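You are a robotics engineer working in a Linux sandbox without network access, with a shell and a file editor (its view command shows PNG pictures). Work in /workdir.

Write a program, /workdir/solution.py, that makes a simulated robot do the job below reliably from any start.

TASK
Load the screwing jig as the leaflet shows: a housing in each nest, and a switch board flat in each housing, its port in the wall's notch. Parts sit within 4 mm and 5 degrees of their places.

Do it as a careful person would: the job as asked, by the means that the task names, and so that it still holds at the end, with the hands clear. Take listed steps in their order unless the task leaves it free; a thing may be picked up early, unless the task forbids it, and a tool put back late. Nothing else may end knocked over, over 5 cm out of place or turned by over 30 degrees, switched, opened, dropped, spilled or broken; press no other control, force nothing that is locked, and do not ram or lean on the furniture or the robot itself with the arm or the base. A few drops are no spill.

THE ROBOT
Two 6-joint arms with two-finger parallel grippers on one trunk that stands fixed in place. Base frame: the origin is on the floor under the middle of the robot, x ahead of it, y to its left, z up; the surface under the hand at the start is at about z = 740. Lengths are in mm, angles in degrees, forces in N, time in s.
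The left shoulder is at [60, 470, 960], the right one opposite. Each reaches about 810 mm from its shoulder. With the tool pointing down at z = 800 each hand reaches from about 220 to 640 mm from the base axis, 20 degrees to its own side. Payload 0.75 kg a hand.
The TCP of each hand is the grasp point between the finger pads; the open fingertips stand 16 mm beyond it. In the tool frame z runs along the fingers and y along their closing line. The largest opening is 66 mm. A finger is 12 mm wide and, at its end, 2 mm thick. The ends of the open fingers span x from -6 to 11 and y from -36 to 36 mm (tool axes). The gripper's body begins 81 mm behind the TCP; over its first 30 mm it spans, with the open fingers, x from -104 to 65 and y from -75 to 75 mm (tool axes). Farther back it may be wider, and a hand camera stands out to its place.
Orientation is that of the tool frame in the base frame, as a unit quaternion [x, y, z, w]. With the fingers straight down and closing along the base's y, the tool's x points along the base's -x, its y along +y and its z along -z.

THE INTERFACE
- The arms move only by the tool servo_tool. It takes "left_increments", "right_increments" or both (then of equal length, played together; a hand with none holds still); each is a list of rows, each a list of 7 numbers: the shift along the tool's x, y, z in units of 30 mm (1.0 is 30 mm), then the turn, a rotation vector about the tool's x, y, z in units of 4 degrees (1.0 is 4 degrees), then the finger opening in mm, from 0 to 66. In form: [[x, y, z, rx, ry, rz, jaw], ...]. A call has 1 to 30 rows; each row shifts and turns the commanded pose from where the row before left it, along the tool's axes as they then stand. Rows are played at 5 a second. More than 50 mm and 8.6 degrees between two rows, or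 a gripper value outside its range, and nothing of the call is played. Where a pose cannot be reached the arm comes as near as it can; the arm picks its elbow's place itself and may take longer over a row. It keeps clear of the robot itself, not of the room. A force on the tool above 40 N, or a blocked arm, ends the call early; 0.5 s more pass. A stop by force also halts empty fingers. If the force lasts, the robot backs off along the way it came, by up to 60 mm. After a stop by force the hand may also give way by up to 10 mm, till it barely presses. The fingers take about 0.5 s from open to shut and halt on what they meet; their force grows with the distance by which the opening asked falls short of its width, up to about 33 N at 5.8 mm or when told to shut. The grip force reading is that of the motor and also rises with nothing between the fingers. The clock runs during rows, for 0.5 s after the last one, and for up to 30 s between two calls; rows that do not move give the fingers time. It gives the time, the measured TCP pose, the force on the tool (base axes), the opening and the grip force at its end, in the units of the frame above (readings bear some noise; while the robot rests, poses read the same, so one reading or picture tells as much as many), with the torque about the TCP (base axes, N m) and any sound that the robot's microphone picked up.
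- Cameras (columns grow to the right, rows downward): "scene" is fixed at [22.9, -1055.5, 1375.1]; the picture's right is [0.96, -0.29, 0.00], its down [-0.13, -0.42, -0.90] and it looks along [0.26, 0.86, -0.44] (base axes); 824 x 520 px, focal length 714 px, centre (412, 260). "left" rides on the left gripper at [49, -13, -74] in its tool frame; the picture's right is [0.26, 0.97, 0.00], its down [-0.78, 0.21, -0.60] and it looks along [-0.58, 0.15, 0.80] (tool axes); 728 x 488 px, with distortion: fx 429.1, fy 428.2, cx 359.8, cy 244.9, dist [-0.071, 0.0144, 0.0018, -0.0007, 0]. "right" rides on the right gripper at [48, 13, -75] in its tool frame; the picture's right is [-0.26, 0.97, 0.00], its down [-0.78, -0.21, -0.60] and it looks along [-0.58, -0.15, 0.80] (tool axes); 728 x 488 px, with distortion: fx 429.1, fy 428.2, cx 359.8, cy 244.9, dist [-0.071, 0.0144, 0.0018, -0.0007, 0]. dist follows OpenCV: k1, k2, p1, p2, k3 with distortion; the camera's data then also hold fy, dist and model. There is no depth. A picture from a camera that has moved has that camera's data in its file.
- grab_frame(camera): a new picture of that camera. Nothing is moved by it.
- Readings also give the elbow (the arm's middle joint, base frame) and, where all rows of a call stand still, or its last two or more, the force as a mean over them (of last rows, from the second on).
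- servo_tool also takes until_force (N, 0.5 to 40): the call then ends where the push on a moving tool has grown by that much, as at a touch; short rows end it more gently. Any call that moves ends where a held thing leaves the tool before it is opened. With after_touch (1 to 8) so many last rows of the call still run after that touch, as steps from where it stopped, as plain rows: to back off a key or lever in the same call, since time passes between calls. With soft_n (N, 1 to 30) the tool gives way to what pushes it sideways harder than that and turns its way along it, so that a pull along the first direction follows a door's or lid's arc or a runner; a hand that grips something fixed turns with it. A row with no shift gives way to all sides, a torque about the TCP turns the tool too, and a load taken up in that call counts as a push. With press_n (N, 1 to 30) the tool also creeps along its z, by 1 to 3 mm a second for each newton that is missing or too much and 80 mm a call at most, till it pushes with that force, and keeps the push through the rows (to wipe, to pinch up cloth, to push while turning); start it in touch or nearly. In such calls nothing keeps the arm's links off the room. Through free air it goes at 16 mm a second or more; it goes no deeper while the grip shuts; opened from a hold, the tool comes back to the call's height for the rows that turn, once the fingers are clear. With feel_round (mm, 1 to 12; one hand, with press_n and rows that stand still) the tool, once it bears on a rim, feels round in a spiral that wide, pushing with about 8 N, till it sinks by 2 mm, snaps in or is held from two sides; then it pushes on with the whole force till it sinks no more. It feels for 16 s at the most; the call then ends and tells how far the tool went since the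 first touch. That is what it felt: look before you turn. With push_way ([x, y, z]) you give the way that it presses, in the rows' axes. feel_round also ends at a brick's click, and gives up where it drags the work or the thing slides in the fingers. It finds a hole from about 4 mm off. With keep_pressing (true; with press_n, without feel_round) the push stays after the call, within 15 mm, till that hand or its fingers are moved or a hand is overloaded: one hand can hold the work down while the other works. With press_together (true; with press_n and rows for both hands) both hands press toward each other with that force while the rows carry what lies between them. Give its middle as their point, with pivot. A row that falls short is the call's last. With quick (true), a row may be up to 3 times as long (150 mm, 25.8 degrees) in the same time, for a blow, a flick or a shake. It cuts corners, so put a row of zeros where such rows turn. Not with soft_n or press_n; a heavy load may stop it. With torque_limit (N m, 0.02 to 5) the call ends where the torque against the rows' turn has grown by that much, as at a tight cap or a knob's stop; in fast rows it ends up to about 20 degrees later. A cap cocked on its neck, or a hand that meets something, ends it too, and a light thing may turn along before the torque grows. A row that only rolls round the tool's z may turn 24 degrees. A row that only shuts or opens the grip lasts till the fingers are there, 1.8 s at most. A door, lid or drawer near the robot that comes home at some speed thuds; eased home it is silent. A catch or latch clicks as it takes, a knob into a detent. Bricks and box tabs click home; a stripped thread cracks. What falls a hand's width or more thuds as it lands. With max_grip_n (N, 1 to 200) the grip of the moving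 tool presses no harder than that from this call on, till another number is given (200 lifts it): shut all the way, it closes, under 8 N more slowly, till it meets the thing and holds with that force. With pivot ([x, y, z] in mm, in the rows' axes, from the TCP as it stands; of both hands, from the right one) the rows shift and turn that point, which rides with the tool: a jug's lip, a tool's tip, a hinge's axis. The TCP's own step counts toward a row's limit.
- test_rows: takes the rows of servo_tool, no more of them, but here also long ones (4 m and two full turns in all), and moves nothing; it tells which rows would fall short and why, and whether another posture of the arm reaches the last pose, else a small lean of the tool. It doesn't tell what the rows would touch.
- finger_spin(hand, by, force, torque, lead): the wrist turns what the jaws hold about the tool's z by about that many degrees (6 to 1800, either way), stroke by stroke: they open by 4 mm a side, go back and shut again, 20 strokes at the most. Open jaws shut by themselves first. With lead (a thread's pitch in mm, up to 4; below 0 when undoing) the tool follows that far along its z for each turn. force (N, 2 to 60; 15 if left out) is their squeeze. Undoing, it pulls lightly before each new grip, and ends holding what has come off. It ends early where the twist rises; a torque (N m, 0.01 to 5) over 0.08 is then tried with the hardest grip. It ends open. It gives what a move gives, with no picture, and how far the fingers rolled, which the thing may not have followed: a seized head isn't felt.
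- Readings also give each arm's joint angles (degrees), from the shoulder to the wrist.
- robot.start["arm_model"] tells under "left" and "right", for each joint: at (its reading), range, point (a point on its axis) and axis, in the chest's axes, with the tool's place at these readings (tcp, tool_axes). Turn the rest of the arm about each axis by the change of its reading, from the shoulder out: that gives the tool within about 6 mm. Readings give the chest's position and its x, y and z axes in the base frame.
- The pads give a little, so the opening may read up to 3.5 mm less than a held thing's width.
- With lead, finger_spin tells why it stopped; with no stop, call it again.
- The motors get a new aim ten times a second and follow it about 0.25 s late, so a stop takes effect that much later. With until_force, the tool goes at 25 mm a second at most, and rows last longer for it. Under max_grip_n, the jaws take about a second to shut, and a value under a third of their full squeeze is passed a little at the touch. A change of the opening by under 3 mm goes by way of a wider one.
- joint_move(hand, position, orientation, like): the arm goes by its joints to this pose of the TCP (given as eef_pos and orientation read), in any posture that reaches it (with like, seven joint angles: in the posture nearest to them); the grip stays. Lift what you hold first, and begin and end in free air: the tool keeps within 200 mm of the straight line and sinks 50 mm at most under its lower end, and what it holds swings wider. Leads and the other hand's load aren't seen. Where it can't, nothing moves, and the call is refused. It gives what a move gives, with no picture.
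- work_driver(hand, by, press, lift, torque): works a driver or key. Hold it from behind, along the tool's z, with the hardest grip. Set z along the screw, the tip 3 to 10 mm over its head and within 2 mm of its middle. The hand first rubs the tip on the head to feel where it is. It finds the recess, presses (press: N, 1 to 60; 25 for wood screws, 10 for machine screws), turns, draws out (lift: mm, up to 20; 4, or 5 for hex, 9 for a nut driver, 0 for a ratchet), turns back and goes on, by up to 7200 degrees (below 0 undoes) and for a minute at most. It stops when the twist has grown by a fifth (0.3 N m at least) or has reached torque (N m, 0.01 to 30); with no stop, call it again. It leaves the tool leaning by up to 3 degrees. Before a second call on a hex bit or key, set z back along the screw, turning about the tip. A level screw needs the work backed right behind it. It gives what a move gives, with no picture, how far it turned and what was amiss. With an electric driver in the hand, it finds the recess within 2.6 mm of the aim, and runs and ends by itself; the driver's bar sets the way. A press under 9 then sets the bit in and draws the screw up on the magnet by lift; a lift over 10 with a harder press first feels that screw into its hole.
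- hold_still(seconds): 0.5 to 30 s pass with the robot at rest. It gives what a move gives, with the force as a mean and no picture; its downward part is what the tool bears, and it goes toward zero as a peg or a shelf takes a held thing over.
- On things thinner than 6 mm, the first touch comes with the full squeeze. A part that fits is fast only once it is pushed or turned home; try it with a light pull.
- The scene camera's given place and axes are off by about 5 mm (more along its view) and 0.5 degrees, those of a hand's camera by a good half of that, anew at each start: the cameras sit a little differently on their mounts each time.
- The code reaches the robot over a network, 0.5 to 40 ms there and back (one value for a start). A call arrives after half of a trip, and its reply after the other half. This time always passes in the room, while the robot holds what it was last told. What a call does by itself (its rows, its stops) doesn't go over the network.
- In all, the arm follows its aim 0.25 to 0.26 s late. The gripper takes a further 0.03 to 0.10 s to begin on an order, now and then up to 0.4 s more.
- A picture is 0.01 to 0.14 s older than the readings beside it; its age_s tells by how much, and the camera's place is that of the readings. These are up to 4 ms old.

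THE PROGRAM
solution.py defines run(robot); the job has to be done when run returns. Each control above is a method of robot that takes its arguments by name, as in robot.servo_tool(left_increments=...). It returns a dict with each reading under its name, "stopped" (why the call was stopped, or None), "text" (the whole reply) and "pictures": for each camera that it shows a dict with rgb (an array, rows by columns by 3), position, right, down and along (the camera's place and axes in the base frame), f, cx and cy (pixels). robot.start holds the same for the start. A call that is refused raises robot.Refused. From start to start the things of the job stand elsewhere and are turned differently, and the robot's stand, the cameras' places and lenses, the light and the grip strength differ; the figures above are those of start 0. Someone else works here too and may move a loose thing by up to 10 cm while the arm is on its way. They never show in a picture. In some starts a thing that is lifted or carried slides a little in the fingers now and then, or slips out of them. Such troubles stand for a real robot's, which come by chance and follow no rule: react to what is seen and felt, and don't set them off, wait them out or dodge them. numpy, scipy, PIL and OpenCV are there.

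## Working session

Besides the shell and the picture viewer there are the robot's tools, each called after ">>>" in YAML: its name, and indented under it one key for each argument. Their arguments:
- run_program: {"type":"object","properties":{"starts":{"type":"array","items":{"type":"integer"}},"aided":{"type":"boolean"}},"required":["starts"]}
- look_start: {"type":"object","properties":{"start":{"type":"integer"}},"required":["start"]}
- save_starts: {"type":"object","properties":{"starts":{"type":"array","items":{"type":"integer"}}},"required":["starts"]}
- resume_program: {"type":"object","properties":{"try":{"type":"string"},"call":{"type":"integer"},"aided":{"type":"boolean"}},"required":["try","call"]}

Start 0 reads:
time: 0.0
left_eef_pos: [369.5, 337.4, 1075.4]
left_orientation: [0.001, 1.0, 0.004, -0.01]
left_force: [0.1, 0.0, -0.5]
left_wrist_torque: [0.01, -0.04, -0.01]
left_gripper_width: 66.0
left_gripper_force: 0.0
left_joint angles: [23.2, -3.5, 0.0, 91.2, 0.0, 93.5, 23.1]
left_elbow: [98.1, 454.0, 1263.0]
right_eef_pos: [282.3, -56.7, 1061.5]
right_orientation: [-0.004, 1.0, -0.009, -0.005]
right_force: [-0.3, 0.7, -0.1]
right_wrist_torque: [0.0, 0.0, 0.04]
right_gripper_width: 66.0
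right_gripper_force: 0.1
right_joint angles: [61.7, 24.4, 0.0, 55.5, 0.0, 101.3, 61.3]
right_elbow: [144.1, -312.9, 1209.0]
chest position: [-0.0, 0.0, 960.0]
chest axes: [[1.0, -0.0002, 0.0], [0.0002, 1.0, 0.0], [0.0, 0.0, 1.0]]
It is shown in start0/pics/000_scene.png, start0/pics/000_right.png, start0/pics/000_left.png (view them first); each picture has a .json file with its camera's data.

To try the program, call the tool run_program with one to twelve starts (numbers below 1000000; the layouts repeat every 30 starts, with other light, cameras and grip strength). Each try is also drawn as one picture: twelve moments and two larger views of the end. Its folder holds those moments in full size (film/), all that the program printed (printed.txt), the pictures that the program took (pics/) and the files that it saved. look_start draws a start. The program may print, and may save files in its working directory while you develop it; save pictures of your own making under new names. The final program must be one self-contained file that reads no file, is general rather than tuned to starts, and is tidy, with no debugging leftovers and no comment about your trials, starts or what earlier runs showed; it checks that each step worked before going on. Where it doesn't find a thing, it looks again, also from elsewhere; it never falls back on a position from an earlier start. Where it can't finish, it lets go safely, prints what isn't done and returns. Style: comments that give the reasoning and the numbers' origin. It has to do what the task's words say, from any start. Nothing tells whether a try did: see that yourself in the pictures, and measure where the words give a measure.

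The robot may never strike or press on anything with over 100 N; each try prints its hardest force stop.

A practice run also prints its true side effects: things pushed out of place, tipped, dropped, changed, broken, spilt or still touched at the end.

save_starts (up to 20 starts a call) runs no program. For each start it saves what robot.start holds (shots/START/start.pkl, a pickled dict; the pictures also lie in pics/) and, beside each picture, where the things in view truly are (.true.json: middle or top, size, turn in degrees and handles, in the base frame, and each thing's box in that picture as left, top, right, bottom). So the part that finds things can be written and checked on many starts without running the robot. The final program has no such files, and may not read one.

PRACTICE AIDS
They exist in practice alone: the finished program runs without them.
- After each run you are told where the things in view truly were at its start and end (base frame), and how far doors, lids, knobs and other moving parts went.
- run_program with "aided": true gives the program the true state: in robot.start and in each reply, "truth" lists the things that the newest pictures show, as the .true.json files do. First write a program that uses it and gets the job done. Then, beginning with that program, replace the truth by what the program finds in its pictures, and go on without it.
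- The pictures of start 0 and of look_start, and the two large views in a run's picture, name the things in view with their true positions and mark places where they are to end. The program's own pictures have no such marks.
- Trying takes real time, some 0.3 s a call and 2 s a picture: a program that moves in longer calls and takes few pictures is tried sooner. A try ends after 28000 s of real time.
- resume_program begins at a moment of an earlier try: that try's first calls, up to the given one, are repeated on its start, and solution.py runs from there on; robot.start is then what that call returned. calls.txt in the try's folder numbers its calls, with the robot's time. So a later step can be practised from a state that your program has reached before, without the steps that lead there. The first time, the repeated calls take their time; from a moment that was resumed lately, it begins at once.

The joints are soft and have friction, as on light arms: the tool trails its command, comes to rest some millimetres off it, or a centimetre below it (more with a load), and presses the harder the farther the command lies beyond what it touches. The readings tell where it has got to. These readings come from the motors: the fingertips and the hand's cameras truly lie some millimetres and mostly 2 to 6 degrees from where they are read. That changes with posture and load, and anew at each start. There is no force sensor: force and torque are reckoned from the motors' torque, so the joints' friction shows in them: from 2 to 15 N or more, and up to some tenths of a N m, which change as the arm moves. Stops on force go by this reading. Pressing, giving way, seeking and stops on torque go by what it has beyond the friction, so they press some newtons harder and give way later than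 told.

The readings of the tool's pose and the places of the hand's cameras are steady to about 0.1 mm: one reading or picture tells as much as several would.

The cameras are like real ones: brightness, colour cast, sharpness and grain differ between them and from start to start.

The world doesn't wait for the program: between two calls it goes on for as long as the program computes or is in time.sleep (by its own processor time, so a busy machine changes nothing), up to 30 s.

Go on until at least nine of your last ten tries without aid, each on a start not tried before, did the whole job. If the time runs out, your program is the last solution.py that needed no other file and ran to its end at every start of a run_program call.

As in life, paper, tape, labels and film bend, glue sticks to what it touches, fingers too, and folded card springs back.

```bash
cd /workdir; ls -laR . | head -60; cat start0/pics/*.json; nproc; free -g; python3 -V
```

```text
.:
total 16
drwxr-xr-x  4 agent agent 4096 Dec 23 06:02 .
drwxr-xr-x 22 root  root  4096 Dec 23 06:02 ..
drwxr-xr-x  2 agent agent 4096 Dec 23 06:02 pics
drwxr-xr-x  3 agent agent 4096 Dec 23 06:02 start0

./pics:
total 8
drwxr-xr-x 2 agent agent 4096 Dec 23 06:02 .
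drwxr-xr-x 4 agent agent 4096 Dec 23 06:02 ..

./start0:
total 12
drwxr-xr-x 3 agent agent 4096 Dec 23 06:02 .
drwxr-xr-x 4 agent agent 4096 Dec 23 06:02 ..
drwxr-xr-x 2 agent agent 4096 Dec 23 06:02 pics

./start0/pics:
total 1560
drwxr-xr-x 2 agent agent   4096 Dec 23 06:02 .
drwxr-xr-x 3 agent agent   4096 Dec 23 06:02 ..
-rw-r--r-- 1 agent agent    271 Jan  1  1970 000_left.json
-rw-r--r-- 1 agent agent 462650 Jan  1  1970 000_left.png
-rw-r--r-- 1 agent agent    272 Jan  1  1970 000_right.json
-rw-r--r-- 1 agent agent 488703 Jan  1  1970 000_right.png
-rw-r--r-- 1 agent agent    192 Jan  1  1970 000_scene.json
-rw-r--r-- 1 agent agent 620180 Jan  1  1970 000_scene.png
{"position": [322.4, 323.5, 1150.5], "right": [-0.2537, 0.9672, 0.0133], "down": [0.788, 0.1986, 0.5827], "along": [0.561, 0.1583, -0.8126], "f": 429.1, "cx": 359.8, "cy": 244.9, "fy": 428.2, "dist": [-0.071, 0.0144, 0.0018, -0.0007, 0], "model": "radial", "age_s": 0.09}{"position": [234.0, -43.0, 1135.6], "right": [0.25, 0.9681, -0.0203], "down": [0.7838, -0.19, 0.5913], "along": [0.5686, -0.1637, -0.8062], "f": 429.1, "cx": 359.8, "cy": 244.9, "fy": 428.2, "dist": [-0.071, 0.0144, 0.0018, -0.0007, 0], "model": "radial", "age_s": 0.078}{"position": [22.9, -1055.5, 1375.1], "right": [0.9568, -0.2909, 0.0], "down": [-0.128, -0.421, -0.898], "along": [0.2612, 0.8592, -0.44], "f": 714.3, "cx": 412.0, "cy": 260.0, "age_s": 0.077}2
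               total        used        free      shared  buff/cache   available
Mem:               3           0           3           0           0           3
Swap:              0           0           0
Python 3.13.15
```

View /workdir/start0/pics/000_scene.png

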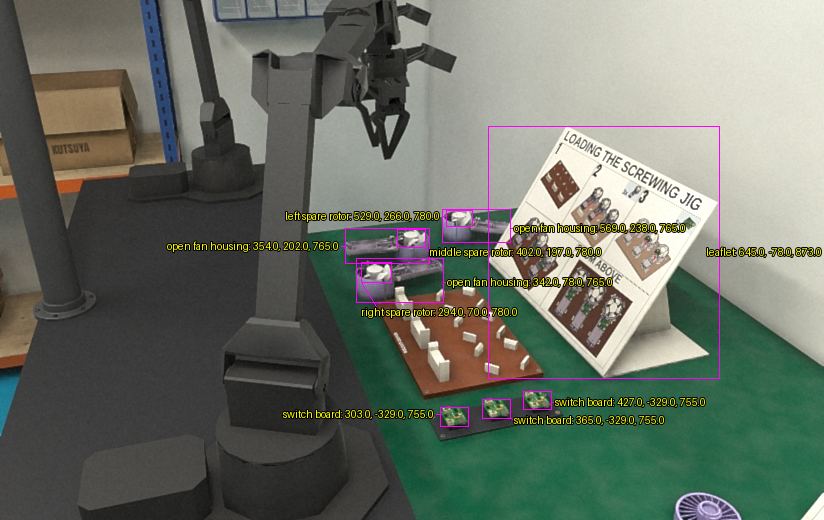

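View /workdir/start0/pics/000_right.png

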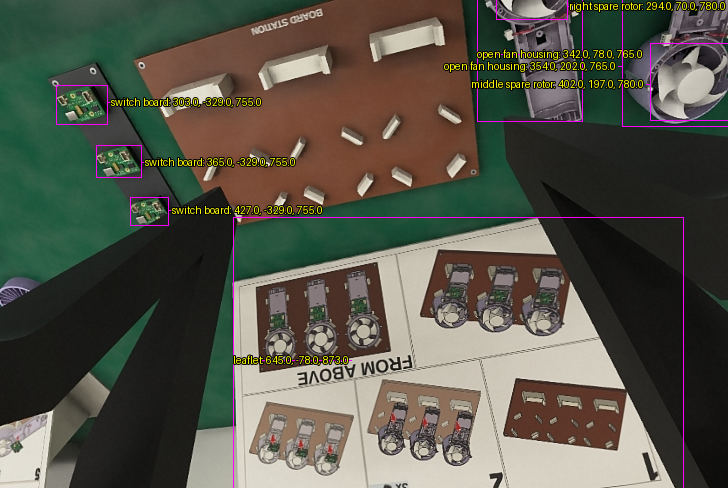

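View /workdir/start0/pics/000_left.png

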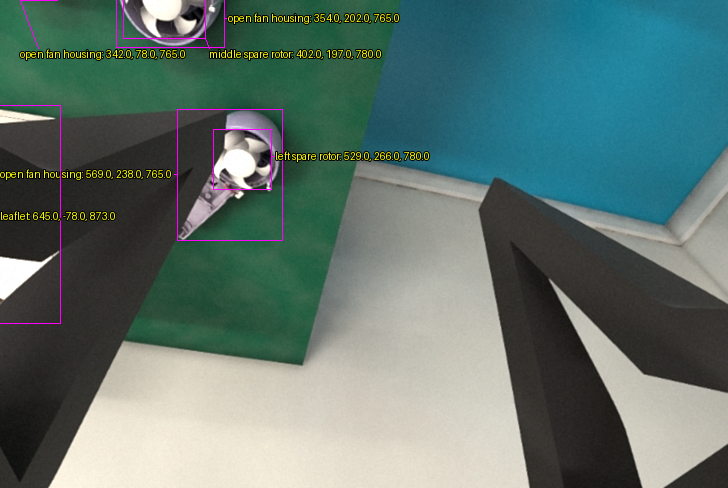

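>>> save_starts:
  starts: [0,1,2,3,4,5,6,7,8,9,10,11,12,13,14,15,16,17,18,19]

```text
shots/0: start.pkl, pics/000_scene.true.json, pics/000_right.true.json, pics/000_left.true.json
shots/1: start.pkl, pics/000_scene.true.json, pics/000_right.true.json, pics/000_left.true.json
shots/2: start.pkl, pics/000_scene.true.json, pics/000_right.true.json, pics/000_left.true.json
shots/3: start.pkl, pics/000_scene.true.json, pics/000_right.true.json, pics/000_left.true.json
shots/4: start.pkl, pics/000_scene.true.json, pics/000_right.true.json, pics/000_left.true.json
shots/5: start.pkl, pics/000_scene.true.json, pics/000_right.true.json, pics/000_left.true.json
shots/6: start.pkl, pics/000_scene.true.json, pics/000_right.true.json, pics/000_left.true.json
shots/7: start.pkl, pics/000_scene.true.json, pics/000_right.true.json, pics/000_left.true.json
shots/8: start.pkl, pics/000_scene.true.json, pics/000_right.true.json, pics/000_left.true.json
shots/9: start.pkl, pics/000_scene.true.json, pics/000_right.true.json, pics/000_left.true.json
shots/10: start.pkl, pics/000_scene.true.json, pics/000_right.true.json, pics/000_left.true.json
shots/11: start.pkl, pics/000_scene.true.json, pics/000_right.true.json, pics/000_left.true.json
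shots/12: start.pkl, pics/000_scene.true.json, pics/000_right.true.json, pics/000_left.true.json
shots/13: start.pkl, pics/000_scene.true.json, pics/000_right.true.json, pics/000_left.true.json
shots/14: start.pkl, pics/000_scene.true.json, pics/000_right.true.json, pics/000_left.true.json
shots/15: start.pkl, pics/000_scene.true.json, pics/000_right.true.json, pics/000_left.true.json
shots/16: start.pkl, pics/000_scene.true.json, pics/000_right.true.json, pics/000_left.true.json
shots/17: start.pkl, pics/000_scene.true.json, pics/000_right.true.json, pics/000_left.true.json
shots/18: start.pkl, pics/000_scene.true.json, pics/000_right.true.json, pics/000_left.true.json
shots/19: start.pkl, pics/000_scene.true.json, pics/000_right.true.json, pics/000_left.true.json
```

```bash
cd /workdir; ls -R shots | head -40; cat shots/0/pics/*scene*.true.json; python3 -c "
import pickle
d=pickle.load(open('shots/0/start.pkl','rb'))
for k,v in d.items():
    if k!='pictures': print(k, v)
print({k:{a:(b if a!='rgb' else b.shape) for a,b in v.items()} for k,v in d['pictures'].items()})
"; pip list 2>/dev/null
```

```text
shots:
0
1
10
11
12
13
14
15
16
17
18
19
2
3
4
5
6
7
8
9

shots/0:
pics
start.pkl

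shots/0/pics:
000_left.json
000_left.png
000_left.true.json
000_right.json
000_right.png
000_right.true.json
000_scene.json
000_scene.png
000_scene.true.json

shots/1:
pics
start.pkl
{"time_s": 0.0, "things": [{"name": "open fan housing", "centre": [342.0, 78.0, 765.0], "size": [78.0, 167.0, 50.0], "yaw": 99.0, "tilt": 0, "foot_top_z": [740.0, 790.0], "box": [356, 258, 443, 302]}, {"name": "switch board", "centre": [303.0, -329.0, 755.0], "size": [35.0, 28.0, 9.0], "yaw": -90.0, "tilt": 0, "foot_top_z": [751.0, 760.0], "box": [440, 407, 468, 426]}, {"name": "open fan housing", "centre": [354.0, 202.0, 765.0], "size": [78.0, 167.0, 50.0], "yaw": -96.0, "tilt": 0, "foot_top_z": [740.0, 790.0], "box": [345, 228, 429, 263]}, {"name": "switch board", "centre": [365.0, -329.0, 755.0], "size": [35.0, 28.0, 9.0], "yaw": -90.0, "tilt": 0, "foot_top_z": [751.0, 760.0], "box": [482, 399, 510, 418]}, {"name": "open fan housing", "centre": [569.0, 238.0, 765.0], "size": [78.0, 167.0, 50.0], "yaw": 55.0, "tilt": 0, "foot_top_z": [740.0, 790.0], "box": [442, 209, 510, 242]}, {"name": "switch board", "centre": [427.0, -329.0, 755.0], "size": [35.0, 28.0, 9.0], "yaw": -90.0, "tilt": 0, "foot_top_z": [751.0, 760.0], "box": [523, 391, 551, 409]}, {"name": "right spare rotor", "centre": [294.0, 70.0, 780.0], "moves": "turns", "axis": [0.0, 0.0, 1.0], "pivot": [294.0, 70.0, 780.0], "now": 0.0, "shut_open": [0.0, 360.0], "box": [361, 262, 391, 282]}, {"name": "middle spare rotor", "centre": [402.0, 197.0, 780.0], "moves": "turns", "axis": [0.0, 0.0, 1.0], "pivot": [402.0, 197.0, 780.0], "now": -0.0, "shut_open": [0.0, 360.0], "box": [397, 229, 425, 247]}, {"name": "left spare rotor", "centre": [529.0, 266.0, 780.0], "moves": "turns", "axis": [0.0, 0.0, 1.0], "pivot": [529.0, 266.0, 780.0], "now":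 -0.0, "shut_open": [0.0, 360.0], "box": [446, 210, 472, 226]}, {"name": "leaflet", "centre": [645.0, -78.0, 873.0], "size": [420.0, 193.0, 265.0], "yaw": -88.0, "tilt": 0, "foot_top_z": [740.0, 1005.0], "box": [488, 126, 719, 378]}]}stopped None
text time: 0.0
left_eef_pos: [369.5, 337.4, 1075.4]
left_orientation: [0.001, 1.0, 0.004, -0.01]
left_force: [0.1, 0.0, -0.5]
left_wrist_torque: [0.01, -0.04, -0.01]
left_gripper_width: 66.0
left_gripper_force: 0.0
left_joint angles: [23.2, -3.5, 0.0, 91.2, 0.0, 93.5, 23.1]
left_elbow: [98.1, 454.0, 1263.0]
right_eef_pos: [282.3, -56.7, 1061.5]
right_orientation: [-0.004, 1.0, -0.009, -0.005]
right_force: [-0.3, 0.7, -0.1]
right_wrist_torque: [0.0, 0.0, 0.04]
right_gripper_width: 66.0
right_gripper_force: 0.1
right_joint angles: [61.7, 24.4, 0.0, 55.5, 0.0, 101.3, 61.3]
right_elbow: [144.1, -312.9, 1209.0]
chest position: [-0.0, 0.0, 960.0]
chest axes: [[1.0, -0.0002, 0.0], [0.0002, 1.0, 0.0], [0.0, 0.0, 1.0]]
time 0.0
left_eef_pos [369.5, 337.4, 1075.4]
left_orientation [0.001, 1.0, 0.004, -0.01]
left_force [0.1, 0.0, -0.5]
left_wrist_torque [0.01, -0.04, -0.01]
left_gripper_width 66.0
left_gripper_force 0.0
left_joint angles [23.2, -3.5, 0.0, 91.2, 0.0, 93.5, 23.1]
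left_elbow [98.1, 454.0, 1263.0]
right_eef_pos [282.3, -56.7, 1061.5]
right_orientation [-0.004, 1.0, -0.009, -0.005]
right_force [-0.3, 0.7, -0.1]
right_wrist_torque [0.0, 0.0, 0.04]
right_gripper_width 66.0
right_gripper_force 0.1
right_joint angles [61.7, 24.4, 0.0, 55.5, 0.0, 101.3, 61.3]
right_elbow [144.1, -312.9, 1209.0]
chest position [-0.0, 0.0, 960.0]
chest axes [[1.0, -0.0002, 0.0], [0.0002, 1.0, 0.0], [0.0, 0.0, 1.0]]
arm_model {'left': {'at': [23.18, -3.52, 0.0, 91.21, 0.0, 93.52, 23.07], 'range': [[-175.0, 175.0], [-104.0, 70.0], [0.0, 0.0], [2.0, 178.0], [-175.0, 175.0], [-105.0, 126.0], [-175.0, 175.0]], 'point': [[60.0, 470.0, -48.0], [60.0, 470.0, 0.0], [60.0, 470.0, 0.0], [97.7, 453.9, 303.1], [281.4, 375.2, 311.1], [373.3, 335.8, 315.2], [371.2, 336.7, 210.4]], 'axis': [[0.0, 0.0, -1.0], [0.3937, 0.9192, 0.0], [0.0, 0.0, 0.0], [0.3937, 0.9192, 0.0], [-0.9185, 0.3934, -0.0403], [0.3937, 0.9192, 0.0], [0.0194, -0.0084, 0.9998]], 'slides': [False, False, False, False, False, False, False], 'tcp': [369.5, 337.5, 115.5], 'tool_axes': [[-0.9998, 0.0011, 0.0186], [0.0012, 1.0, 0.0083], [-0.0186, 0.0084, -0.9998]]}, 'right': {'at': [61.71, 24.42, 0.0, 55.48, 0.03, 101.32, 61.28], 'range': [[-175.0, 175.0], [-104.0, 70.0], [0.0, 0.0], [2.0, 178.0], [-175.0, 175.0], [-105.0, 126.0], [-175.0, 175.0]], 'point': [[60.0, -470.0, -48.1], [60.0, -470.0, 0.0], [60.0, -470.0, 0.0], [144.5, -313.0, 248.5], [237.8, -139.7, 283.6], [284.4, -53.0, 301.2], [283.3, -54.9, 196.5]], 'axis': [[0.0, 0.0, 1.0], [-0.8806, 0.4739, 0.0], [0.0, 0.0, 0.0], [-0.8806, 0.4739, 0.0], [0.4666, 0.8669, 0.1755], [-0.8806, 0.4738, 0.0006], [-0.0105, -0.0183, -0.9998]], 'slides': [False, False, False, False, False, False, False], 'tcp': [282.4, -56.6, 101.5], 'tool_axes': [[-0.9999, -0.0068, 0.0099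], [-0.007, 0.9998, -0.0183], [-0.0097, -0.0183, -0.9998]]}}
{'scene': {'position': array([   22.9, -1055.5,  1375.1]), 'right': array([ 0.9568, -0.2909,  0.    ]), 'down': array([-0.128, -0.421, -0.898]), 'along': array([ 0.2612,  0.8592, -0.44  ]), 'f': 714.3, 'cx': 412.0, 'cy': 260.0, 'age_s': 0.077, 'rgb': (520, 824, 3)}, 'right': {'position': array([ 234. ,  -43. , 1135.6]), 'right': array([ 0.25  ,  0.9681, -0.0203]), 'down': array([ 0.7838, -0.19  ,  0.5913]), 'along': array([ 0.5686, -0.1637, -0.8062]), 'f': 429.1, 'cx': 359.8, 'cy': 244.9, 'fy': 428.2, 'dist': array([-0.071 ,  0.0144,  0.0018, -0.0007,  0.    ]), 'model': 'radial', 'age_s': 0.078, 'rgb': (488, 728, 3)}, 'left': {'position': array([ 322.4,  323.5, 1150.5]), 'right': array([-0.2537,  0.9672,  0.0133]), 'down': array([0.788 , 0.1986, 0.5827]), 'along': array([ 0.561 ,  0.1583, -0.8126]), 'f': 429.1, 'cx': 359.8, 'cy': 244.9, 'fy': 428.2, 'dist': array([-0.071 ,  0.0144,  0.0018, -0.0007,  0.    ]), 'model': 'radial', 'age_s': 0.09, 'rgb': (488, 728, 3)}}
```

>>> save_starts:
  starts: [20,21,22,23,24,25,26,27,28,29]

```text
shots/20: start.pkl, pics/000_scene.true.json, pics/000_right.true.json, pics/000_left.true.json
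shots/21: start.pkl, pics/000_scene.true.json, pics/000_right.true.json, pics/000_left.true.json
shots/22: start.pkl, pics/000_scene.true.json, pics/000_right.true.json, pics/000_left.true.json
shots/23: start.pkl, pics/000_scene.true.json, pics/000_right.true.json, pics/000_left.true.json
shots/24: start.pkl, pics/000_scene.true.json, pics/000_right.true.json, pics/000_left.true.json
shots/25: start.pkl, pics/000_scene.true.json, pics/000_right.true.json, pics/000_left.true.json
shots/26: start.pkl, pics/000_scene.true.json, pics/000_right.true.json, pics/000_left.true.json
shots/27: start.pkl, pics/000_scene.true.json, pics/000_right.true.json, pics/000_left.true.json
shots/28: start.pkl, pics/000_scene.true.json, pics/000_right.true.json, pics/000_left.true.json
shots/29: start.pkl, pics/000_scene.true.json, pics/000_right.true.json, pics/000_left.true.json
```

```bash
cd /workdir; python3 -c "
import numpy, scipy, cv2, PIL; print(numpy.__version__, scipy.__version__, cv2.__version__, PIL.__version__)
import json,glob,pickle
for s in range(30):
    T={}
    for c in ['scene','left','right']:
        for t in json.load(open(f'shots/{s}/pics/000_{c}.true.json'))['things']:
            if 'rotor' in t['name']: continue
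            T[(t['name'],tuple(t['centre']))]=t
    d=pickle.load(open(f'shots/{s}/start.pkl','rb'))
    print(s, d['left_eef_pos'], d['right_eef_pos'], d['chest position'], d['chest axes'][0], d['pictures']['scene']['position'])
    for k,t in sorted(T.items()): print('    ',k,t.get('yaw'),t.get('size'),t.get('tilt'))
"
python3 -c "
from PIL import Image
for k in range(3):
    W=Image.new('RGB',(824*2,520*3))
    for i in range(6):
        W.paste(Image.open(f'/workdir/shots/{k*6+i}/pics/000_scene.png'),((i%2)*824,(i//2)*520))
    W.save(f'/tmp/m{k}.png')
"
```

```text
2.3.5 1.16.1 4.12.0 12.3.0
0 [369.5, 337.4, 1075.4] [282.3, -56.7, 1061.5] [-0.0, 0.0, 960.0] [1.0, -0.0002, 0.0] [   22.9 -1055.5  1375.1]
     ('leaflet', (645.0, -78.0, 873.0)) -88.0 [420.0, 193.0, 265.0] 0
     ('open fan housing', (342.0, 78.0, 765.0)) 99.0 [78.0, 167.0, 50.0] 0
     ('open fan housing', (354.0, 202.0, 765.0)) -96.0 [78.0, 167.0, 50.0] 0
     ('open fan housing', (569.0, 238.0, 765.0)) 55.0 [78.0, 167.0, 50.0] 0
     ('switch board', (303.0, -329.0, 755.0)) -90.0 [35.0, 28.0, 9.0] 0
     ('switch board', (365.0, -329.0, 755.0)) -90.0 [35.0, 28.0, 9.0] 0
     ('switch board', (427.0, -329.0, 755.0)) -90.0 [35.0, 28.0, 9.0] 0
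1 [373.6, 342.1, 1002.7] [349.3, -40.4, 1007.0] [-0.2, -0.0, 959.9] [1.0, -0.0002, 0.0] [ 204.  -820.1 1130.3]
     ('leaflet', (640.0, 3.0, 873.0)) -86.0 [420.0, 193.0, 265.0] 0
     ('open fan housing', (316.0, 186.0, 765.0)) -96.0 [78.0, 167.0, 50.0] 0
     ('open fan housing', (378.0, 301.0, 765.0)) 95.0 [78.0, 167.0, 50.0] 0
     ('open fan housing', (419.0, 24.0, 765.0)) 12.0 [78.0, 167.0, 50.0] 0
     ('switch board', (303.0, -329.0, 755.0)) -90.0 [35.0, 28.0, 9.0] 0
     ('switch board', (365.0, -329.0, 755.0)) -90.0 [35.0, 28.0, 9.0] 0
     ('switch board', (427.0, -329.0, 755.0)) -90.0 [35.0, 28.0, 9.0] 0
2 [260.9, 127.2, 1076.9] [276.7, -82.0, 1048.0] [-0.1, 0.2, 959.9] [1.0, -0.0002, 0.0] [  87.4 -900.4 1128.4]
     ('leaflet', (623.0, -197.0, 873.0)) -91.0 [420.0, 193.0, 265.0] 0
     ('open fan housing', (314.0, 113.0, 765.0)) -89.0 [78.0, 167.0, 50.0] 0
     ('open fan housing', (329.0, -27.0, 765.0)) -83.0 [78.0, 167.0, 50.0] 0
     ('open fan housing', (425.0, 229.0, 765.0)) -82.0 [78.0, 167.0, 50.0] 0
     ('switch board', (303.0, -429.0, 755.0)) -90.0 [35.0, 28.0, 9.0] 0
     ('switch board', (365.0, -429.0, 755.0)) -90.0 [35.0, 28.0, 9.0] 0
     ('switch board', (427.0, -429.0, 755.0)) -90.0 [35.0, 28.0, 9.0] 0
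3 [417.4, 278.6, 1031.6] [285.3, -36.2, 1054.4] [-0.0, -0.0, 960.0] [1.0, 0.0, 0.0] [ 261.4  813.1 1153.2]
     ('leaflet', (730.0, 37.0, 873.0)) -93.0 [420.0, 193.0, 265.0] 0
     ('open fan housing', (426.0, 185.0, 765.0)) -90.0 [78.0, 167.0, 50.0] 0
     ('open fan housing', (463.0, 31.0, 765.0)) 36.0 [78.0, 167.0, 50.0] 0
     ('open fan housing', (510.0, 314.0, 765.0)) -86.0 [78.0, 167.0, 50.0] 0
     ('switch board', (353.0, -329.0, 755.0)) -90.0 [35.0, 28.0, 9.0] 0
     ('switch board', (415.0, -329.0, 755.0)) -90.0 [35.0, 28.0, 9.0] 0
     ('switch board', (477.0, -329.0, 755.0)) -90.0 [35.0, 28.0, 9.0] 0
4 [338.5, 246.2, 1077.8] [282.1, -59.3, 1049.2] [-0.1, -0.0, 960.2] [1.0, -0.0002, 0.0] [ 120.5  787.6 1196.1]
     ('leaflet', (555.0, -3.0, 873.0)) -97.0 [420.0, 193.0, 265.0] 0
     ('open fan housing', (300.0, 188.0, 765.0)) -83.0 [78.0, 167.0, 50.0] 0
     ('open fan housing', (351.0, 25.0, 765.0)) -13.0 [78.0, 167.0, 50.0] 0
     ('open fan housing', (402.0, 297.0, 765.0)) -95.0 [78.0, 167.0, 50.0] 0
     ('switch board', (253.0, -329.0, 755.0)) -90.0 [35.0, 28.0, 9.0] 0
     ('switch board', (315.0, -329.0, 755.0)) -90.0 [35.0, 28.0, 9.0] 0
     ('switch board', (377.0, -329.0, 755.0)) -90.0 [35.0, 28.0, 9.0] 0
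5 [341.5, 90.2, 985.3] [352.3, -224.3, 1026.2] [0.2, -0.1, 960.0] [1.0, -0.0002, 0.0] [-241.9  441.8 1269. ]
     ('leaflet', (634.0, -290.0, 873.0)) -90.0 [420.0, 193.0, 265.0] 0
     ('open fan housing', (412.0, 13.0, 765.0)) -82.0 [78.0, 167.0, 50.0] 0
     ('open fan housing', (423.0, -111.0, 765.0)) -81.0 [78.0, 167.0, 50.0] 0
     ('open fan housing', (424.0, 140.0, 765.0)) -97.0 [78.0, 167.0, 50.0] 0
     ('switch board', (253.0, -429.0, 755.0)) -90.0 [35.0, 28.0, 9.0] 0
     ('switch board', (315.0, -429.0, 755.0)) -90.0 [35.0, 28.0, 9.0] 0
     ('switch board', (377.0, -429.0, 755.0)) -90.0 [35.0, 28.0, 9.0] 0
6 [266.2, 114.9, 1077.4] [327.8, -130.4, 1020.8] [-0.1, 0.1, 960.1] [1.0, -0.0002, 0.0] [ 153.9 -844.6 1249.9]
     ('leaflet', (661.0, -225.0, 873.0)) -81.0 [420.0, 193.0, 265.0] 0
     ('open fan housing', (294.0, 118.0, 765.0)) -60.0 [78.0, 167.0, 50.0] 0
     ('open fan housing', (422.0, -54.0, 765.0)) -62.0 [78.0, 167.0, 50.0] 0
     ('open fan housing', (548.0, 240.0, 765.0)) 126.0 [78.0, 167.0, 50.0] 0
     ('switch board', (253.0, -379.0, 755.0)) -90.0 [35.0, 28.0, 9.0] 0
     ('switch board', (315.0, -379.0, 755.0)) -90.0 [35.0, 28.0, 9.0] 0
     ('switch board', (377.0, -379.0, 755.0)) -90.0 [35.0, 28.0, 9.0] 0
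7 [320.0, 269.8, 1095.2] [350.4, -14.6, 962.1] [0.2, -0.1, 960.1] [1.0, -0.0002, 0.0] [ 151.3 1090.7 1387.7]
     ('leaflet', (625.0, -106.0, 873.0)) -98.0 [420.0, 193.0, 265.0] 0
     ('open fan housing', (364.0, 19.0, 765.0)) 29.0 [78.0, 167.0, 50.0] 0
     ('open fan housing', (365.0, 184.0, 765.0)) -99.0 [78.0, 167.0, 50.0] 0
     ('open fan housing', (430.0, 307.0, 765.0)) 91.0 [78.0, 167.0, 50.0] 0
     ('switch board', (253.0, -329.0, 755.0)) -90.0 [35.0, 28.0, 9.0] 0
     ('switch board', (315.0, -329.0, 755.0)) -90.0 [35.0, 28.0, 9.0] 0
     ('switch board', (377.0, -329.0, 755.0)) -90.0 [35.0, 28.0, 9.0] 0
8 [317.4, 157.2, 1073.7] [325.4, -136.3, 1058.2] [0.0, 0.1, 960.1] [1.0, 0.0, 0.0] [  65.1 -881.3 1203.4]
     ('leaflet', (661.0, -268.0, 873.0)) -92.0 [420.0, 193.0, 265.0] 0
     ('open fan housing', (331.0, 79.0, 765.0)) -79.0 [78.0, 167.0, 50.0] 0
     ('open fan housing', (354.0, 210.0, 765.0)) -83.0 [78.0, 167.0, 50.0] 0
     ('open fan housing', (386.0, -77.0, 765.0)) 3.0 [78.0, 167.0, 50.0] 0
     ('switch board', (253.0, -429.0, 755.0)) -90.0 [35.0, 28.0, 9.0] 0
     ('switch board', (315.0, -429.0, 755.0)) -90.0 [35.0, 28.0, 9.0] 0
     ('switch board', (377.0, -429.0, 755.0)) -90.0 [35.0, 28.0, 9.0] 0
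9 [306.2, 177.6, 1076.2] [262.7, -120.6, 1078.8] [0.0, -0.0, 960.2] [1.0, 0.0, 0.0] [ 254.8  731.4 1241. ]
     ('open fan housing', (309.0, 66.0, 765.0)) -97.0 [78.0, 167.0, 50.0] 0
     ('open fan housing', (458.0, 226.0, 765.0)) -114.0 [78.0, 167.0, 50.0] 0
     ('open fan housing', (477.0, -24.0, 765.0)) -1.0 [78.0, 167.0, 50.0] 0
     ('switch board', (303.0, -379.0, 755.0)) -90.0 [35.0, 28.0, 9.0] 0
     ('switch board', (365.0, -379.0, 755.0)) -90.0 [35.0, 28.0, 9.0] 0
     ('switch board', (427.0, -379.0, 755.0)) -90.0 [35.0, 28.0, 9.0] 0
10 [360.2, 346.0, 1041.7] [347.2, -52.3, 962.5] [-0.1, -0.2, 959.9] [1.0, 0.0, 0.0] [ 111.5 -808.3 1068.3]
     ('leaflet', (635.0, -120.0, 873.0)) -88.0 [420.0, 193.0, 265.0] 0
     ('open fan housing', (325.0, 194.0, 765.0)) -91.0 [78.0, 167.0, 50.0] 0
     ('open fan housing', (366.0, 291.0, 765.0)) -94.0 [78.0, 167.0, 50.0] 0
     ('open fan housing', (373.0, 43.0, 765.0)) -29.0 [78.0, 167.0, 50.0] 0
     ('switch board', (253.0, -329.0, 755.0)) -90.0 [35.0, 28.0, 9.0] 0
     ('switch board', (315.0, -329.0, 755.0)) -90.0 [35.0, 28.0, 9.0] 0
     ('switch board', (377.0, -329.0, 755.0)) -90.0 [35.0, 28.0, 9.0] 0
11 [312.1, 167.1, 1082.5] [332.9, -117.5, 1025.4] [0.1, 0.2, 960.1] [1.0, -0.0002, 0.0] [ 123.8 -894.9 1064.5]
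     ('leaflet', (627.0, -222.0, 873.0)) -85.0 [420.0, 193.0, 265.0] 0
     ('open fan housing', (305.0, 253.0, 765.0)) -81.0 [78.0, 167.0, 50.0] 0
     ('open fan housing', (342.0, 134.0, 765.0)) -86.0 [78.0, 167.0, 50.0] 0
     ('open fan housing', (358.0, -8.0, 765.0)) 60.0 [78.0, 167.0, 50.0] 0
     ('switch board', (303.0, -379.0, 755.0)) -90.0 [35.0, 28.0, 9.0] 0
     ('switch board', (365.0, -379.0, 755.0)) -90.0 [35.0, 28.0, 9.0] 0
     ('switch board', (427.0, -379.0, 755.0)) -90.0 [35.0, 28.0, 9.0] 0
12 [307.4, 176.8, 1084.5] [326.9, -132.9, 1053.4] [0.1, 0.0, 960.0] [1.0, -0.0002, 0.0] [ 220.1 -980.4 1081.5]
     ('leaflet', (667.0, -296.0, 873.0)) -88.0 [420.0, 193.0, 265.0] 0
     ('open fan housing', (360.0, 210.0, 765.0)) 90.0 [78.0, 167.0, 50.0] 0
     ('open fan housing', (403.0, 100.0, 765.0)) -81.0 [78.0, 167.0, 50.0] 0
     ('open fan housing', (448.0, -83.0, 765.0)) 4.0 [78.0, 167.0, 50.0] 0
     ('switch board', (303.0, -429.0, 755.0)) -90.0 [35.0, 28.0, 9.0] 0
     ('switch board', (365.0, -429.0, 755.0)) -90.0 [35.0, 28.0, 9.0] 0
     ('switch board', (427.0, -429.0, 755.0)) -90.0 [35.0, 28.0, 9.0] 0
13 [410.0, 376.9, 1004.1] [287.4, -0.8, 1046.4] [-0.1, 0.0, 960.0] [1.0, 0.0, 0.0] [ 277.   881.4 1094.4]
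     ('leaflet', (638.0, -99.0, 873.0)) -100.0 [420.0, 193.0, 265.0] 0
     ('open fan housing', (322.0, 239.0, 765.0)) -90.0 [78.0, 167.0, 50.0] 0
     ('open fan housing', (359.0, 351.0, 765.0)) -85.0 [78.0, 167.0, 50.0] 0
     ('open fan housing', (376.0, 123.0, 765.0)) -86.0 [78.0, 167.0, 50.0] 0
     ('switch board', (303.0, -279.0, 755.0)) -90.0 [35.0, 28.0, 9.0] 0
     ('switch board', (365.0, -279.0, 755.0)) -90.0 [35.0, 28.0, 9.0] 0
     ('switch board', (427.0, -279.0, 755.0)) -90.0 [35.0, 28.0, 9.0] 0
14 [338.7, 245.5, 1089.0] [349.6, -33.7, 962.3] [0.0, 0.0, 960.1] [1.0, 0.0, 0.0] [-311.8 -407.4 1173.5]
     ('leaflet', (695.0, -35.0, 873.0)) -106.0 [420.0, 193.0, 265.0] 0
     ('open fan housing', (372.0, 32.0, 765.0)) -11.0 [78.0, 167.0, 50.0] 0
     ('open fan housing', (417.0, 295.0, 765.0)) -89.0 [78.0, 167.0, 50.0] 0
     ('open fan housing', (436.0, 194.0, 765.0)) -90.0 [78.0, 167.0, 50.0] 0
     ('switch board', (303.0, -329.0, 755.0)) -90.0 [35.0, 28.0, 9.0] 0
     ('switch board', (365.0, -329.0, 755.0)) -90.0 [35.0, 28.0, 9.0] 0
     ('switch board', (427.0, -329.0, 755.0)) -90.0 [35.0, 28.0, 9.0] 0
15 [356.8, 217.5, 1049.9] [342.4, -83.4, 1032.3] [-0.1, 0.1, 960.3] [1.0, -0.0002, 0.0] [-217.7  594.1 1214.5]
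     ('leaflet', (552.0, -46.0, 873.0)) -89.0 [420.0, 193.0, 265.0] 0
     ('open fan housing', (303.0, 240.0, 765.0)) -102.0 [78.0, 167.0, 50.0] 0
     ('open fan housing', (313.0, 122.0, 765.0)) -88.0 [78.0, 167.0, 50.0] 0
     ('open fan housing', (350.0, -25.0, 765.0)) -44.0 [78.0, 167.0, 50.0] 0
     ('switch board', (253.0, -379.0, 755.0)) -90.0 [35.0, 28.0, 9.0] 0
     ('switch board', (315.0, -379.0, 755.0)) -90.0 [35.0, 28.0, 9.0] 0
     ('switch board', (377.0, -379.0, 755.0)) -90.0 [35.0, 28.0, 9.0] 0
16 [369.1, 196.0, 997.1] [325.9, -135.5, 1001.7] [0.0, 0.1, 960.0] [1.0, 0.0, 0.0] [ 220.6 -872.9 1258.3]
     ('leaflet', (603.0, -204.0, 873.0)) -78.0 [420.0, 193.0, 265.0] 0
     ('open fan housing', (296.0, -48.0, 765.0)) -83.0 [78.0, 167.0, 50.0] 0
     ('open fan housing', (338.0, 187.0, 765.0)) -90.0 [78.0, 167.0, 50.0] 0
     ('open fan housing', (347.0, 89.0, 765.0)) -95.0 [78.0, 167.0, 50.0] 0
     ('switch board', (253.0, -429.0, 755.0)) -90.0 [35.0, 28.0, 9.0] 0
     ('switch board', (315.0, -429.0, 755.0)) -90.0 [35.0, 28.0, 9.0] 0
     ('switch board', (377.0, -429.0, 755.0)) -90.0 [35.0, 28.0, 9.0] 0
17 [334.0, 115.5, 1039.4] [320.0, -149.3, 1026.2] [-0.1, 0.1, 960.1] [1.0, -0.0002, 0.0] [ 162.2 -936.7 1087.6]
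     ('leaflet', (662.0, -226.0, 873.0)) -78.0 [420.0, 193.0, 265.0] 0
     ('open fan housing', (346.0, -47.0, 765.0)) 73.0 [78.0, 167.0, 50.0] 0
     ('open fan housing', (375.0, 206.0, 765.0)) -90.0 [78.0, 167.0, 50.0] 0
     ('open fan housing', (395.0, 83.0, 765.0)) -97.0 [78.0, 167.0, 50.0] 0
     ('switch board', (253.0, -429.0, 755.0)) -90.0 [35.0, 28.0, 9.0] 0
     ('switch board', (315.0, -429.0, 755.0)) -90.0 [35.0, 28.0, 9.0] 0
     ('switch board', (377.0, -429.0, 755.0)) -90.0 [35.0, 28.0, 9.0] 0
18 [335.2, 112.7, 1038.1] [310.5, -169.2, 1068.5] [0.2, 0.1, 960.0] [1.0, -0.0002, 0.0] [  55.2 -777.3 1273.4]
     ('leaflet', (627.0, -106.0, 873.0)) -93.0 [420.0, 193.0, 265.0] 0
     ('open fan housing', (416.0, -186.0, 765.0)) -90.0 [78.0, 167.0, 50.0] 0
     ('open fan housing', (418.0, -6.0, 765.0)) -7.0 [78.0, 167.0, 50.0] 0
     ('open fan housing', (456.0, 240.0, 765.0)) -82.0 [78.0, 167.0, 50.0] 0
     ('switch board', (253.0, -379.0, 755.0)) -90.0 [35.0, 28.0, 9.0] 0
     ('switch board', (315.0, -379.0, 755.0)) -90.0 [35.0, 28.0, 9.0] 0
     ('switch board', (377.0, -379.0, 755.0)) -90.0 [35.0, 28.0, 9.0] 0
19 [371.0, 192.0, 1019.4] [346.5, -60.0, 1003.4] [0.0, -0.0, 960.0] [1.0, 0.0, 0.0] [  11.9 1021.4 1326.8]
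     ('leaflet', (609.0, -76.0, 873.0)) -93.0 [420.0, 193.0, 265.0] 0
     ('open fan housing', (291.0, 138.0, 765.0)) -93.0 [78.0, 167.0, 50.0] 0
     ('open fan housing', (363.0, -28.0, 765.0)) -38.0 [78.0, 167.0, 50.0] 0
     ('open fan housing', (485.0, 246.0, 765.0)) 92.0 [78.0, 167.0, 50.0] 0
     ('switch board', (253.0, -379.0, 755.0)) -90.0 [35.0, 28.0, 9.0] 0
     ('switch board', (315.0, -379.0, 755.0)) -90.0 [35.0, 28.0, 9.0] 0
     ('switch board', (377.0, -379.0, 755.0)) -90.0 [35.0, 28.0, 9.0] 0
20 [378.8, 176.2, 1000.4] [341.2, -86.7, 1021.1] [0.2, 0.2, 960.0] [1.0, -0.0002, 0.0] [ 210.1 -859.4 1271.5]
     ('leaflet', (697.0, -98.0, 873.0)) -81.0 [420.0, 193.0, 265.0] 0
     ('open fan housing', (354.0, 112.0, 765.0)) -89.0 [78.0, 167.0, 50.0] 0
     ('open fan housing', (367.0, 240.0, 765.0)) 87.0 [78.0, 167.0, 50.0] 0
     ('open fan housing', (400.0, -62.0, 765.0)) 15.0 [78.0, 167.0, 50.0] 0
     ('switch board', (303.0, -429.0, 755.0)) -90.0 [35.0, 28.0, 9.0] 0
     ('switch board', (365.0, -429.0, 755.0)) -90.0 [35.0, 28.0, 9.0] 0
     ('switch board', (427.0, -429.0, 755.0)) -90.0 [35.0, 28.0, 9.0] 0
21 [312.9, 166.6, 1066.9] [336.2, -107.0, 1045.3] [-0.1, -0.2, 960.0] [1.0, 0.0, 0.0] [ 170.5 1064.5 1322.7]
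     ('leaflet', (652.0, -157.0, 873.0)) -99.0 [420.0, 193.0, 265.0] 0
     ('open fan housing', (359.0, -38.0, 765.0)) 16.0 [78.0, 167.0, 50.0] 0
     ('open fan housing', (367.0, 129.0, 765.0)) -91.0 [78.0, 167.0, 50.0] 0
     ('open fan housing', (524.0, 247.0, 765.0)) -82.0 [78.0, 167.0, 50.0] 0
     ('switch board', (253.0, -379.0, 755.0)) -90.0 [35.0, 28.0, 9.0] 0
     ('switch board', (315.0, -379.0, 755.0)) -90.0 [35.0, 28.0, 9.0] 0
     ('switch board', (377.0, -379.0, 755.0)) -90.0 [35.0, 28.0, 9.0] 0
22 [261.0, 126.7, 1092.5] [281.7, -60.0, 1050.0] [-0.1, 0.1, 960.2] [1.0, -0.0002, 0.0] [ 336.9 -855.9 1155.8]
     ('open fan housing', (385.0, 205.0, 765.0)) -151.0 [78.0, 167.0, 50.0] 0
     ('open fan housing', (424.0, -9.0, 765.0)) 10.0 [78.0, 167.0, 50.0] 0
     ('open fan housing', (616.0, 211.0, 765.0)) 82.0 [78.0, 167.0, 50.0] 0
     ('switch board', (353.0, -379.0, 755.0)) -90.0 [35.0, 28.0, 9.0] 0
     ('switch board', (415.0, -379.0, 755.0)) -90.0 [35.0, 28.0, 9.0] 0
     ('switch board', (477.0, -379.0, 755.0)) -90.0 [35.0, 28.0, 9.0] 0
23 [344.5, 236.9, 1028.4] [344.5, -69.4, 1010.9] [0.0, -0.1, 959.9] [1.0, -0.0002, 0.0] [  91.4 -807.1 1220.4]
     ('leaflet', (646.0, -143.0, 873.0)) -85.0 [420.0, 193.0, 265.0] 0
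     ('open fan housing', (295.0, 118.0, 765.0)) -89.0 [78.0, 167.0, 50.0] 0
     ('open fan housing', (352.0, -12.0, 765.0)) -66.0 [78.0, 167.0, 50.0] 0
     ('open fan housing', (464.0, 237.0, 765.0)) 97.0 [78.0, 167.0, 50.0] 0
     ('switch board', (253.0, -379.0, 755.0)) -90.0 [35.0, 28.0, 9.0] 0
     ('switch board', (315.0, -379.0, 755.0)) -90.0 [35.0, 28.0, 9.0] 0
     ('switch board', (377.0, -379.0, 755.0)) -90.0 [35.0, 28.0, 9.0] 0
24 [321.2, 147.9, 1011.6] [328.4, -128.4, 1029.3] [-0.0, 0.2, 959.9] [1.0, -0.0002, 0.0] [ 309.2 -875.6 1236.2]
     ('leaflet', (669.0, -164.0, 873.0)) -78.0 [420.0, 193.0, 265.0] 0
     ('open fan housing', (297.0, 52.0, 765.0)) 85.0 [78.0, 167.0, 50.0] 0
     ('open fan housing', (381.0, 231.0, 765.0)) 74.0 [78.0, 167.0, 50.0] 0
     ('open fan housing', (412.0, -141.0, 765.0)) -65.0 [78.0, 167.0, 50.0] 0
     ('switch board', (253.0, -379.0, 755.0)) -90.0 [35.0, 28.0, 9.0] 0
     ('switch board', (315.0, -379.0, 755.0)) -90.0 [35.0, 28.0, 9.0] 0
     ('switch board', (377.0, -379.0, 755.0)) -90.0 [35.0, 28.0, 9.0] 0
25 [331.6, 122.7, 1029.4] [329.0, -127.3, 999.6] [-0.2, -0.1, 960.0] [1.0, -0.0002, 0.0] [  59.2 -862.3 1208. ]
     ('leaflet', (618.0, -78.0, 873.0)) -92.0 [420.0, 193.0, 265.0] 0
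     ('open fan housing', (308.0, 194.0, 765.0)) -89.0 [78.0, 167.0, 50.0] 0
     ('open fan housing', (402.0, -66.0, 765.0)) -29.0 [78.0, 167.0, 50.0] 0
     ('open fan housing', (403.0, 88.0, 765.0)) -89.0 [78.0, 167.0, 50.0] 0
     ('switch board', (253.0, -429.0, 755.0)) -90.0 [35.0, 28.0, 9.0] 0
     ('switch board', (315.0, -429.0, 755.0)) -90.0 [35.0, 28.0, 9.0] 0
     ('switch board', (377.0, -429.0, 755.0)) -90.0 [35.0, 28.0, 9.0] 0
26 [323.1, 144.2, 1047.2] [359.0, -213.1, 1004.7] [0.1, 0.2, 960.0] [1.0, -0.0002, 0.0] [ 271.6 -925.4 1072.6]
     ('leaflet', (768.0, -177.0, 873.0)) -92.0 [420.0, 193.0, 265.0] 0
     ('open fan housing', (357.0, 172.0, 765.0)) -104.0 [78.0, 167.0, 50.0] 0
     ('open fan housing', (374.0, 33.0, 765.0)) -78.0 [78.0, 167.0, 50.0] 0
     ('open fan housing', (557.0, -142.0, 765.0)) -10.0 [78.0, 167.0, 50.0] 0
     ('switch board', (353.0, -429.0, 755.0)) -90.0 [35.0, 28.0, 9.0] 0
     ('switch board', (415.0, -429.0, 755.0)) -90.0 [35.0, 28.0, 9.0] 0
     ('switch board', (477.0, -429.0, 755.0)) -90.0 [35.0, 28.0, 9.0] 0
27 [361.3, 209.8, 1009.0] [268.2, -107.6, 1070.6] [-0.2, -0.3, 959.8] [1.0, -0.0002, 0.0] [ 289.6 -942.5 1216.1]
     ('open fan housing', (363.0, 216.0, 765.0)) -88.0 [78.0, 167.0, 50.0] 0
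     ('open fan housing', (393.0, -24.0, 765.0)) -76.0 [78.0, 167.0, 50.0] 0
     ('open fan housing', (409.0, 97.0, 765.0)) -90.0 [78.0, 167.0, 50.0] 0
     ('switch board', (353.0, -429.0, 755.0)) -90.0 [35.0, 28.0, 9.0] 0
     ('switch board', (415.0, -429.0, 755.0)) -90.0 [35.0, 28.0, 9.0] 0
     ('switch board', (477.0, -429.0, 755.0)) -90.0 [35.0, 28.0, 9.0] 0
28 [331.5, 308.8, 1085.2] [346.6, -60.9, 1015.0] [-0.1, 0.1, 960.0] [1.0, -0.0002, 0.0] [  12.5 -726.5 1247.8]
     ('leaflet', (650.0, -15.0, 873.0)) -90.0 [420.0, 193.0, 265.0] 0
     ('open fan housing', (371.0, 197.0, 765.0)) -88.0 [78.0, 167.0, 50.0] 0
     ('open fan housing', (398.0, 309.0, 765.0)) -81.0 [78.0, 167.0, 50.0] 0
     ('open fan housing', (427.0, 59.0, 765.0)) 66.0 [78.0, 167.0, 50.0] 0
     ('switch board', (353.0, -329.0, 755.0)) -90.0 [35.0, 28.0, 9.0] 0
     ('switch board', (415.0, -329.0, 755.0)) -90.0 [35.0, 28.0, 9.0] 0
     ('switch board', (477.0, -329.0, 755.0)) -90.0 [35.0, 28.0, 9.0] 0
29 [319.1, 153.6, 1030.2] [313.4, -161.9, 1063.4] [-0.1, -0.1, 959.7] [1.0, -0.0002, 0.0] [ 237.7 -864.5 1263.2]
     ('open fan housing', (421.0, 78.0, 765.0)) -93.0 [78.0, 167.0, 50.0] 0
     ('open fan housing', (489.0, -40.0, 765.0)) -90.0 [78.0, 167.0, 50.0] 0
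     ('open fan housing', (501.0, 194.0, 765.0)) -99.0 [78.0, 167.0, 50.0] 0
     ('switch board', (403.0, -429.0, 755.0)) -90.0 [35.0, 28.0, 9.0] 0
     ('switch board', (465.0, -429.0, 755.0)) -90.0 [35.0, 28.0, 9.0] 0
     ('switch board', (527.0, -429.0, 755.0)) -90.0 [35.0, 28.0, 9.0] 0
```

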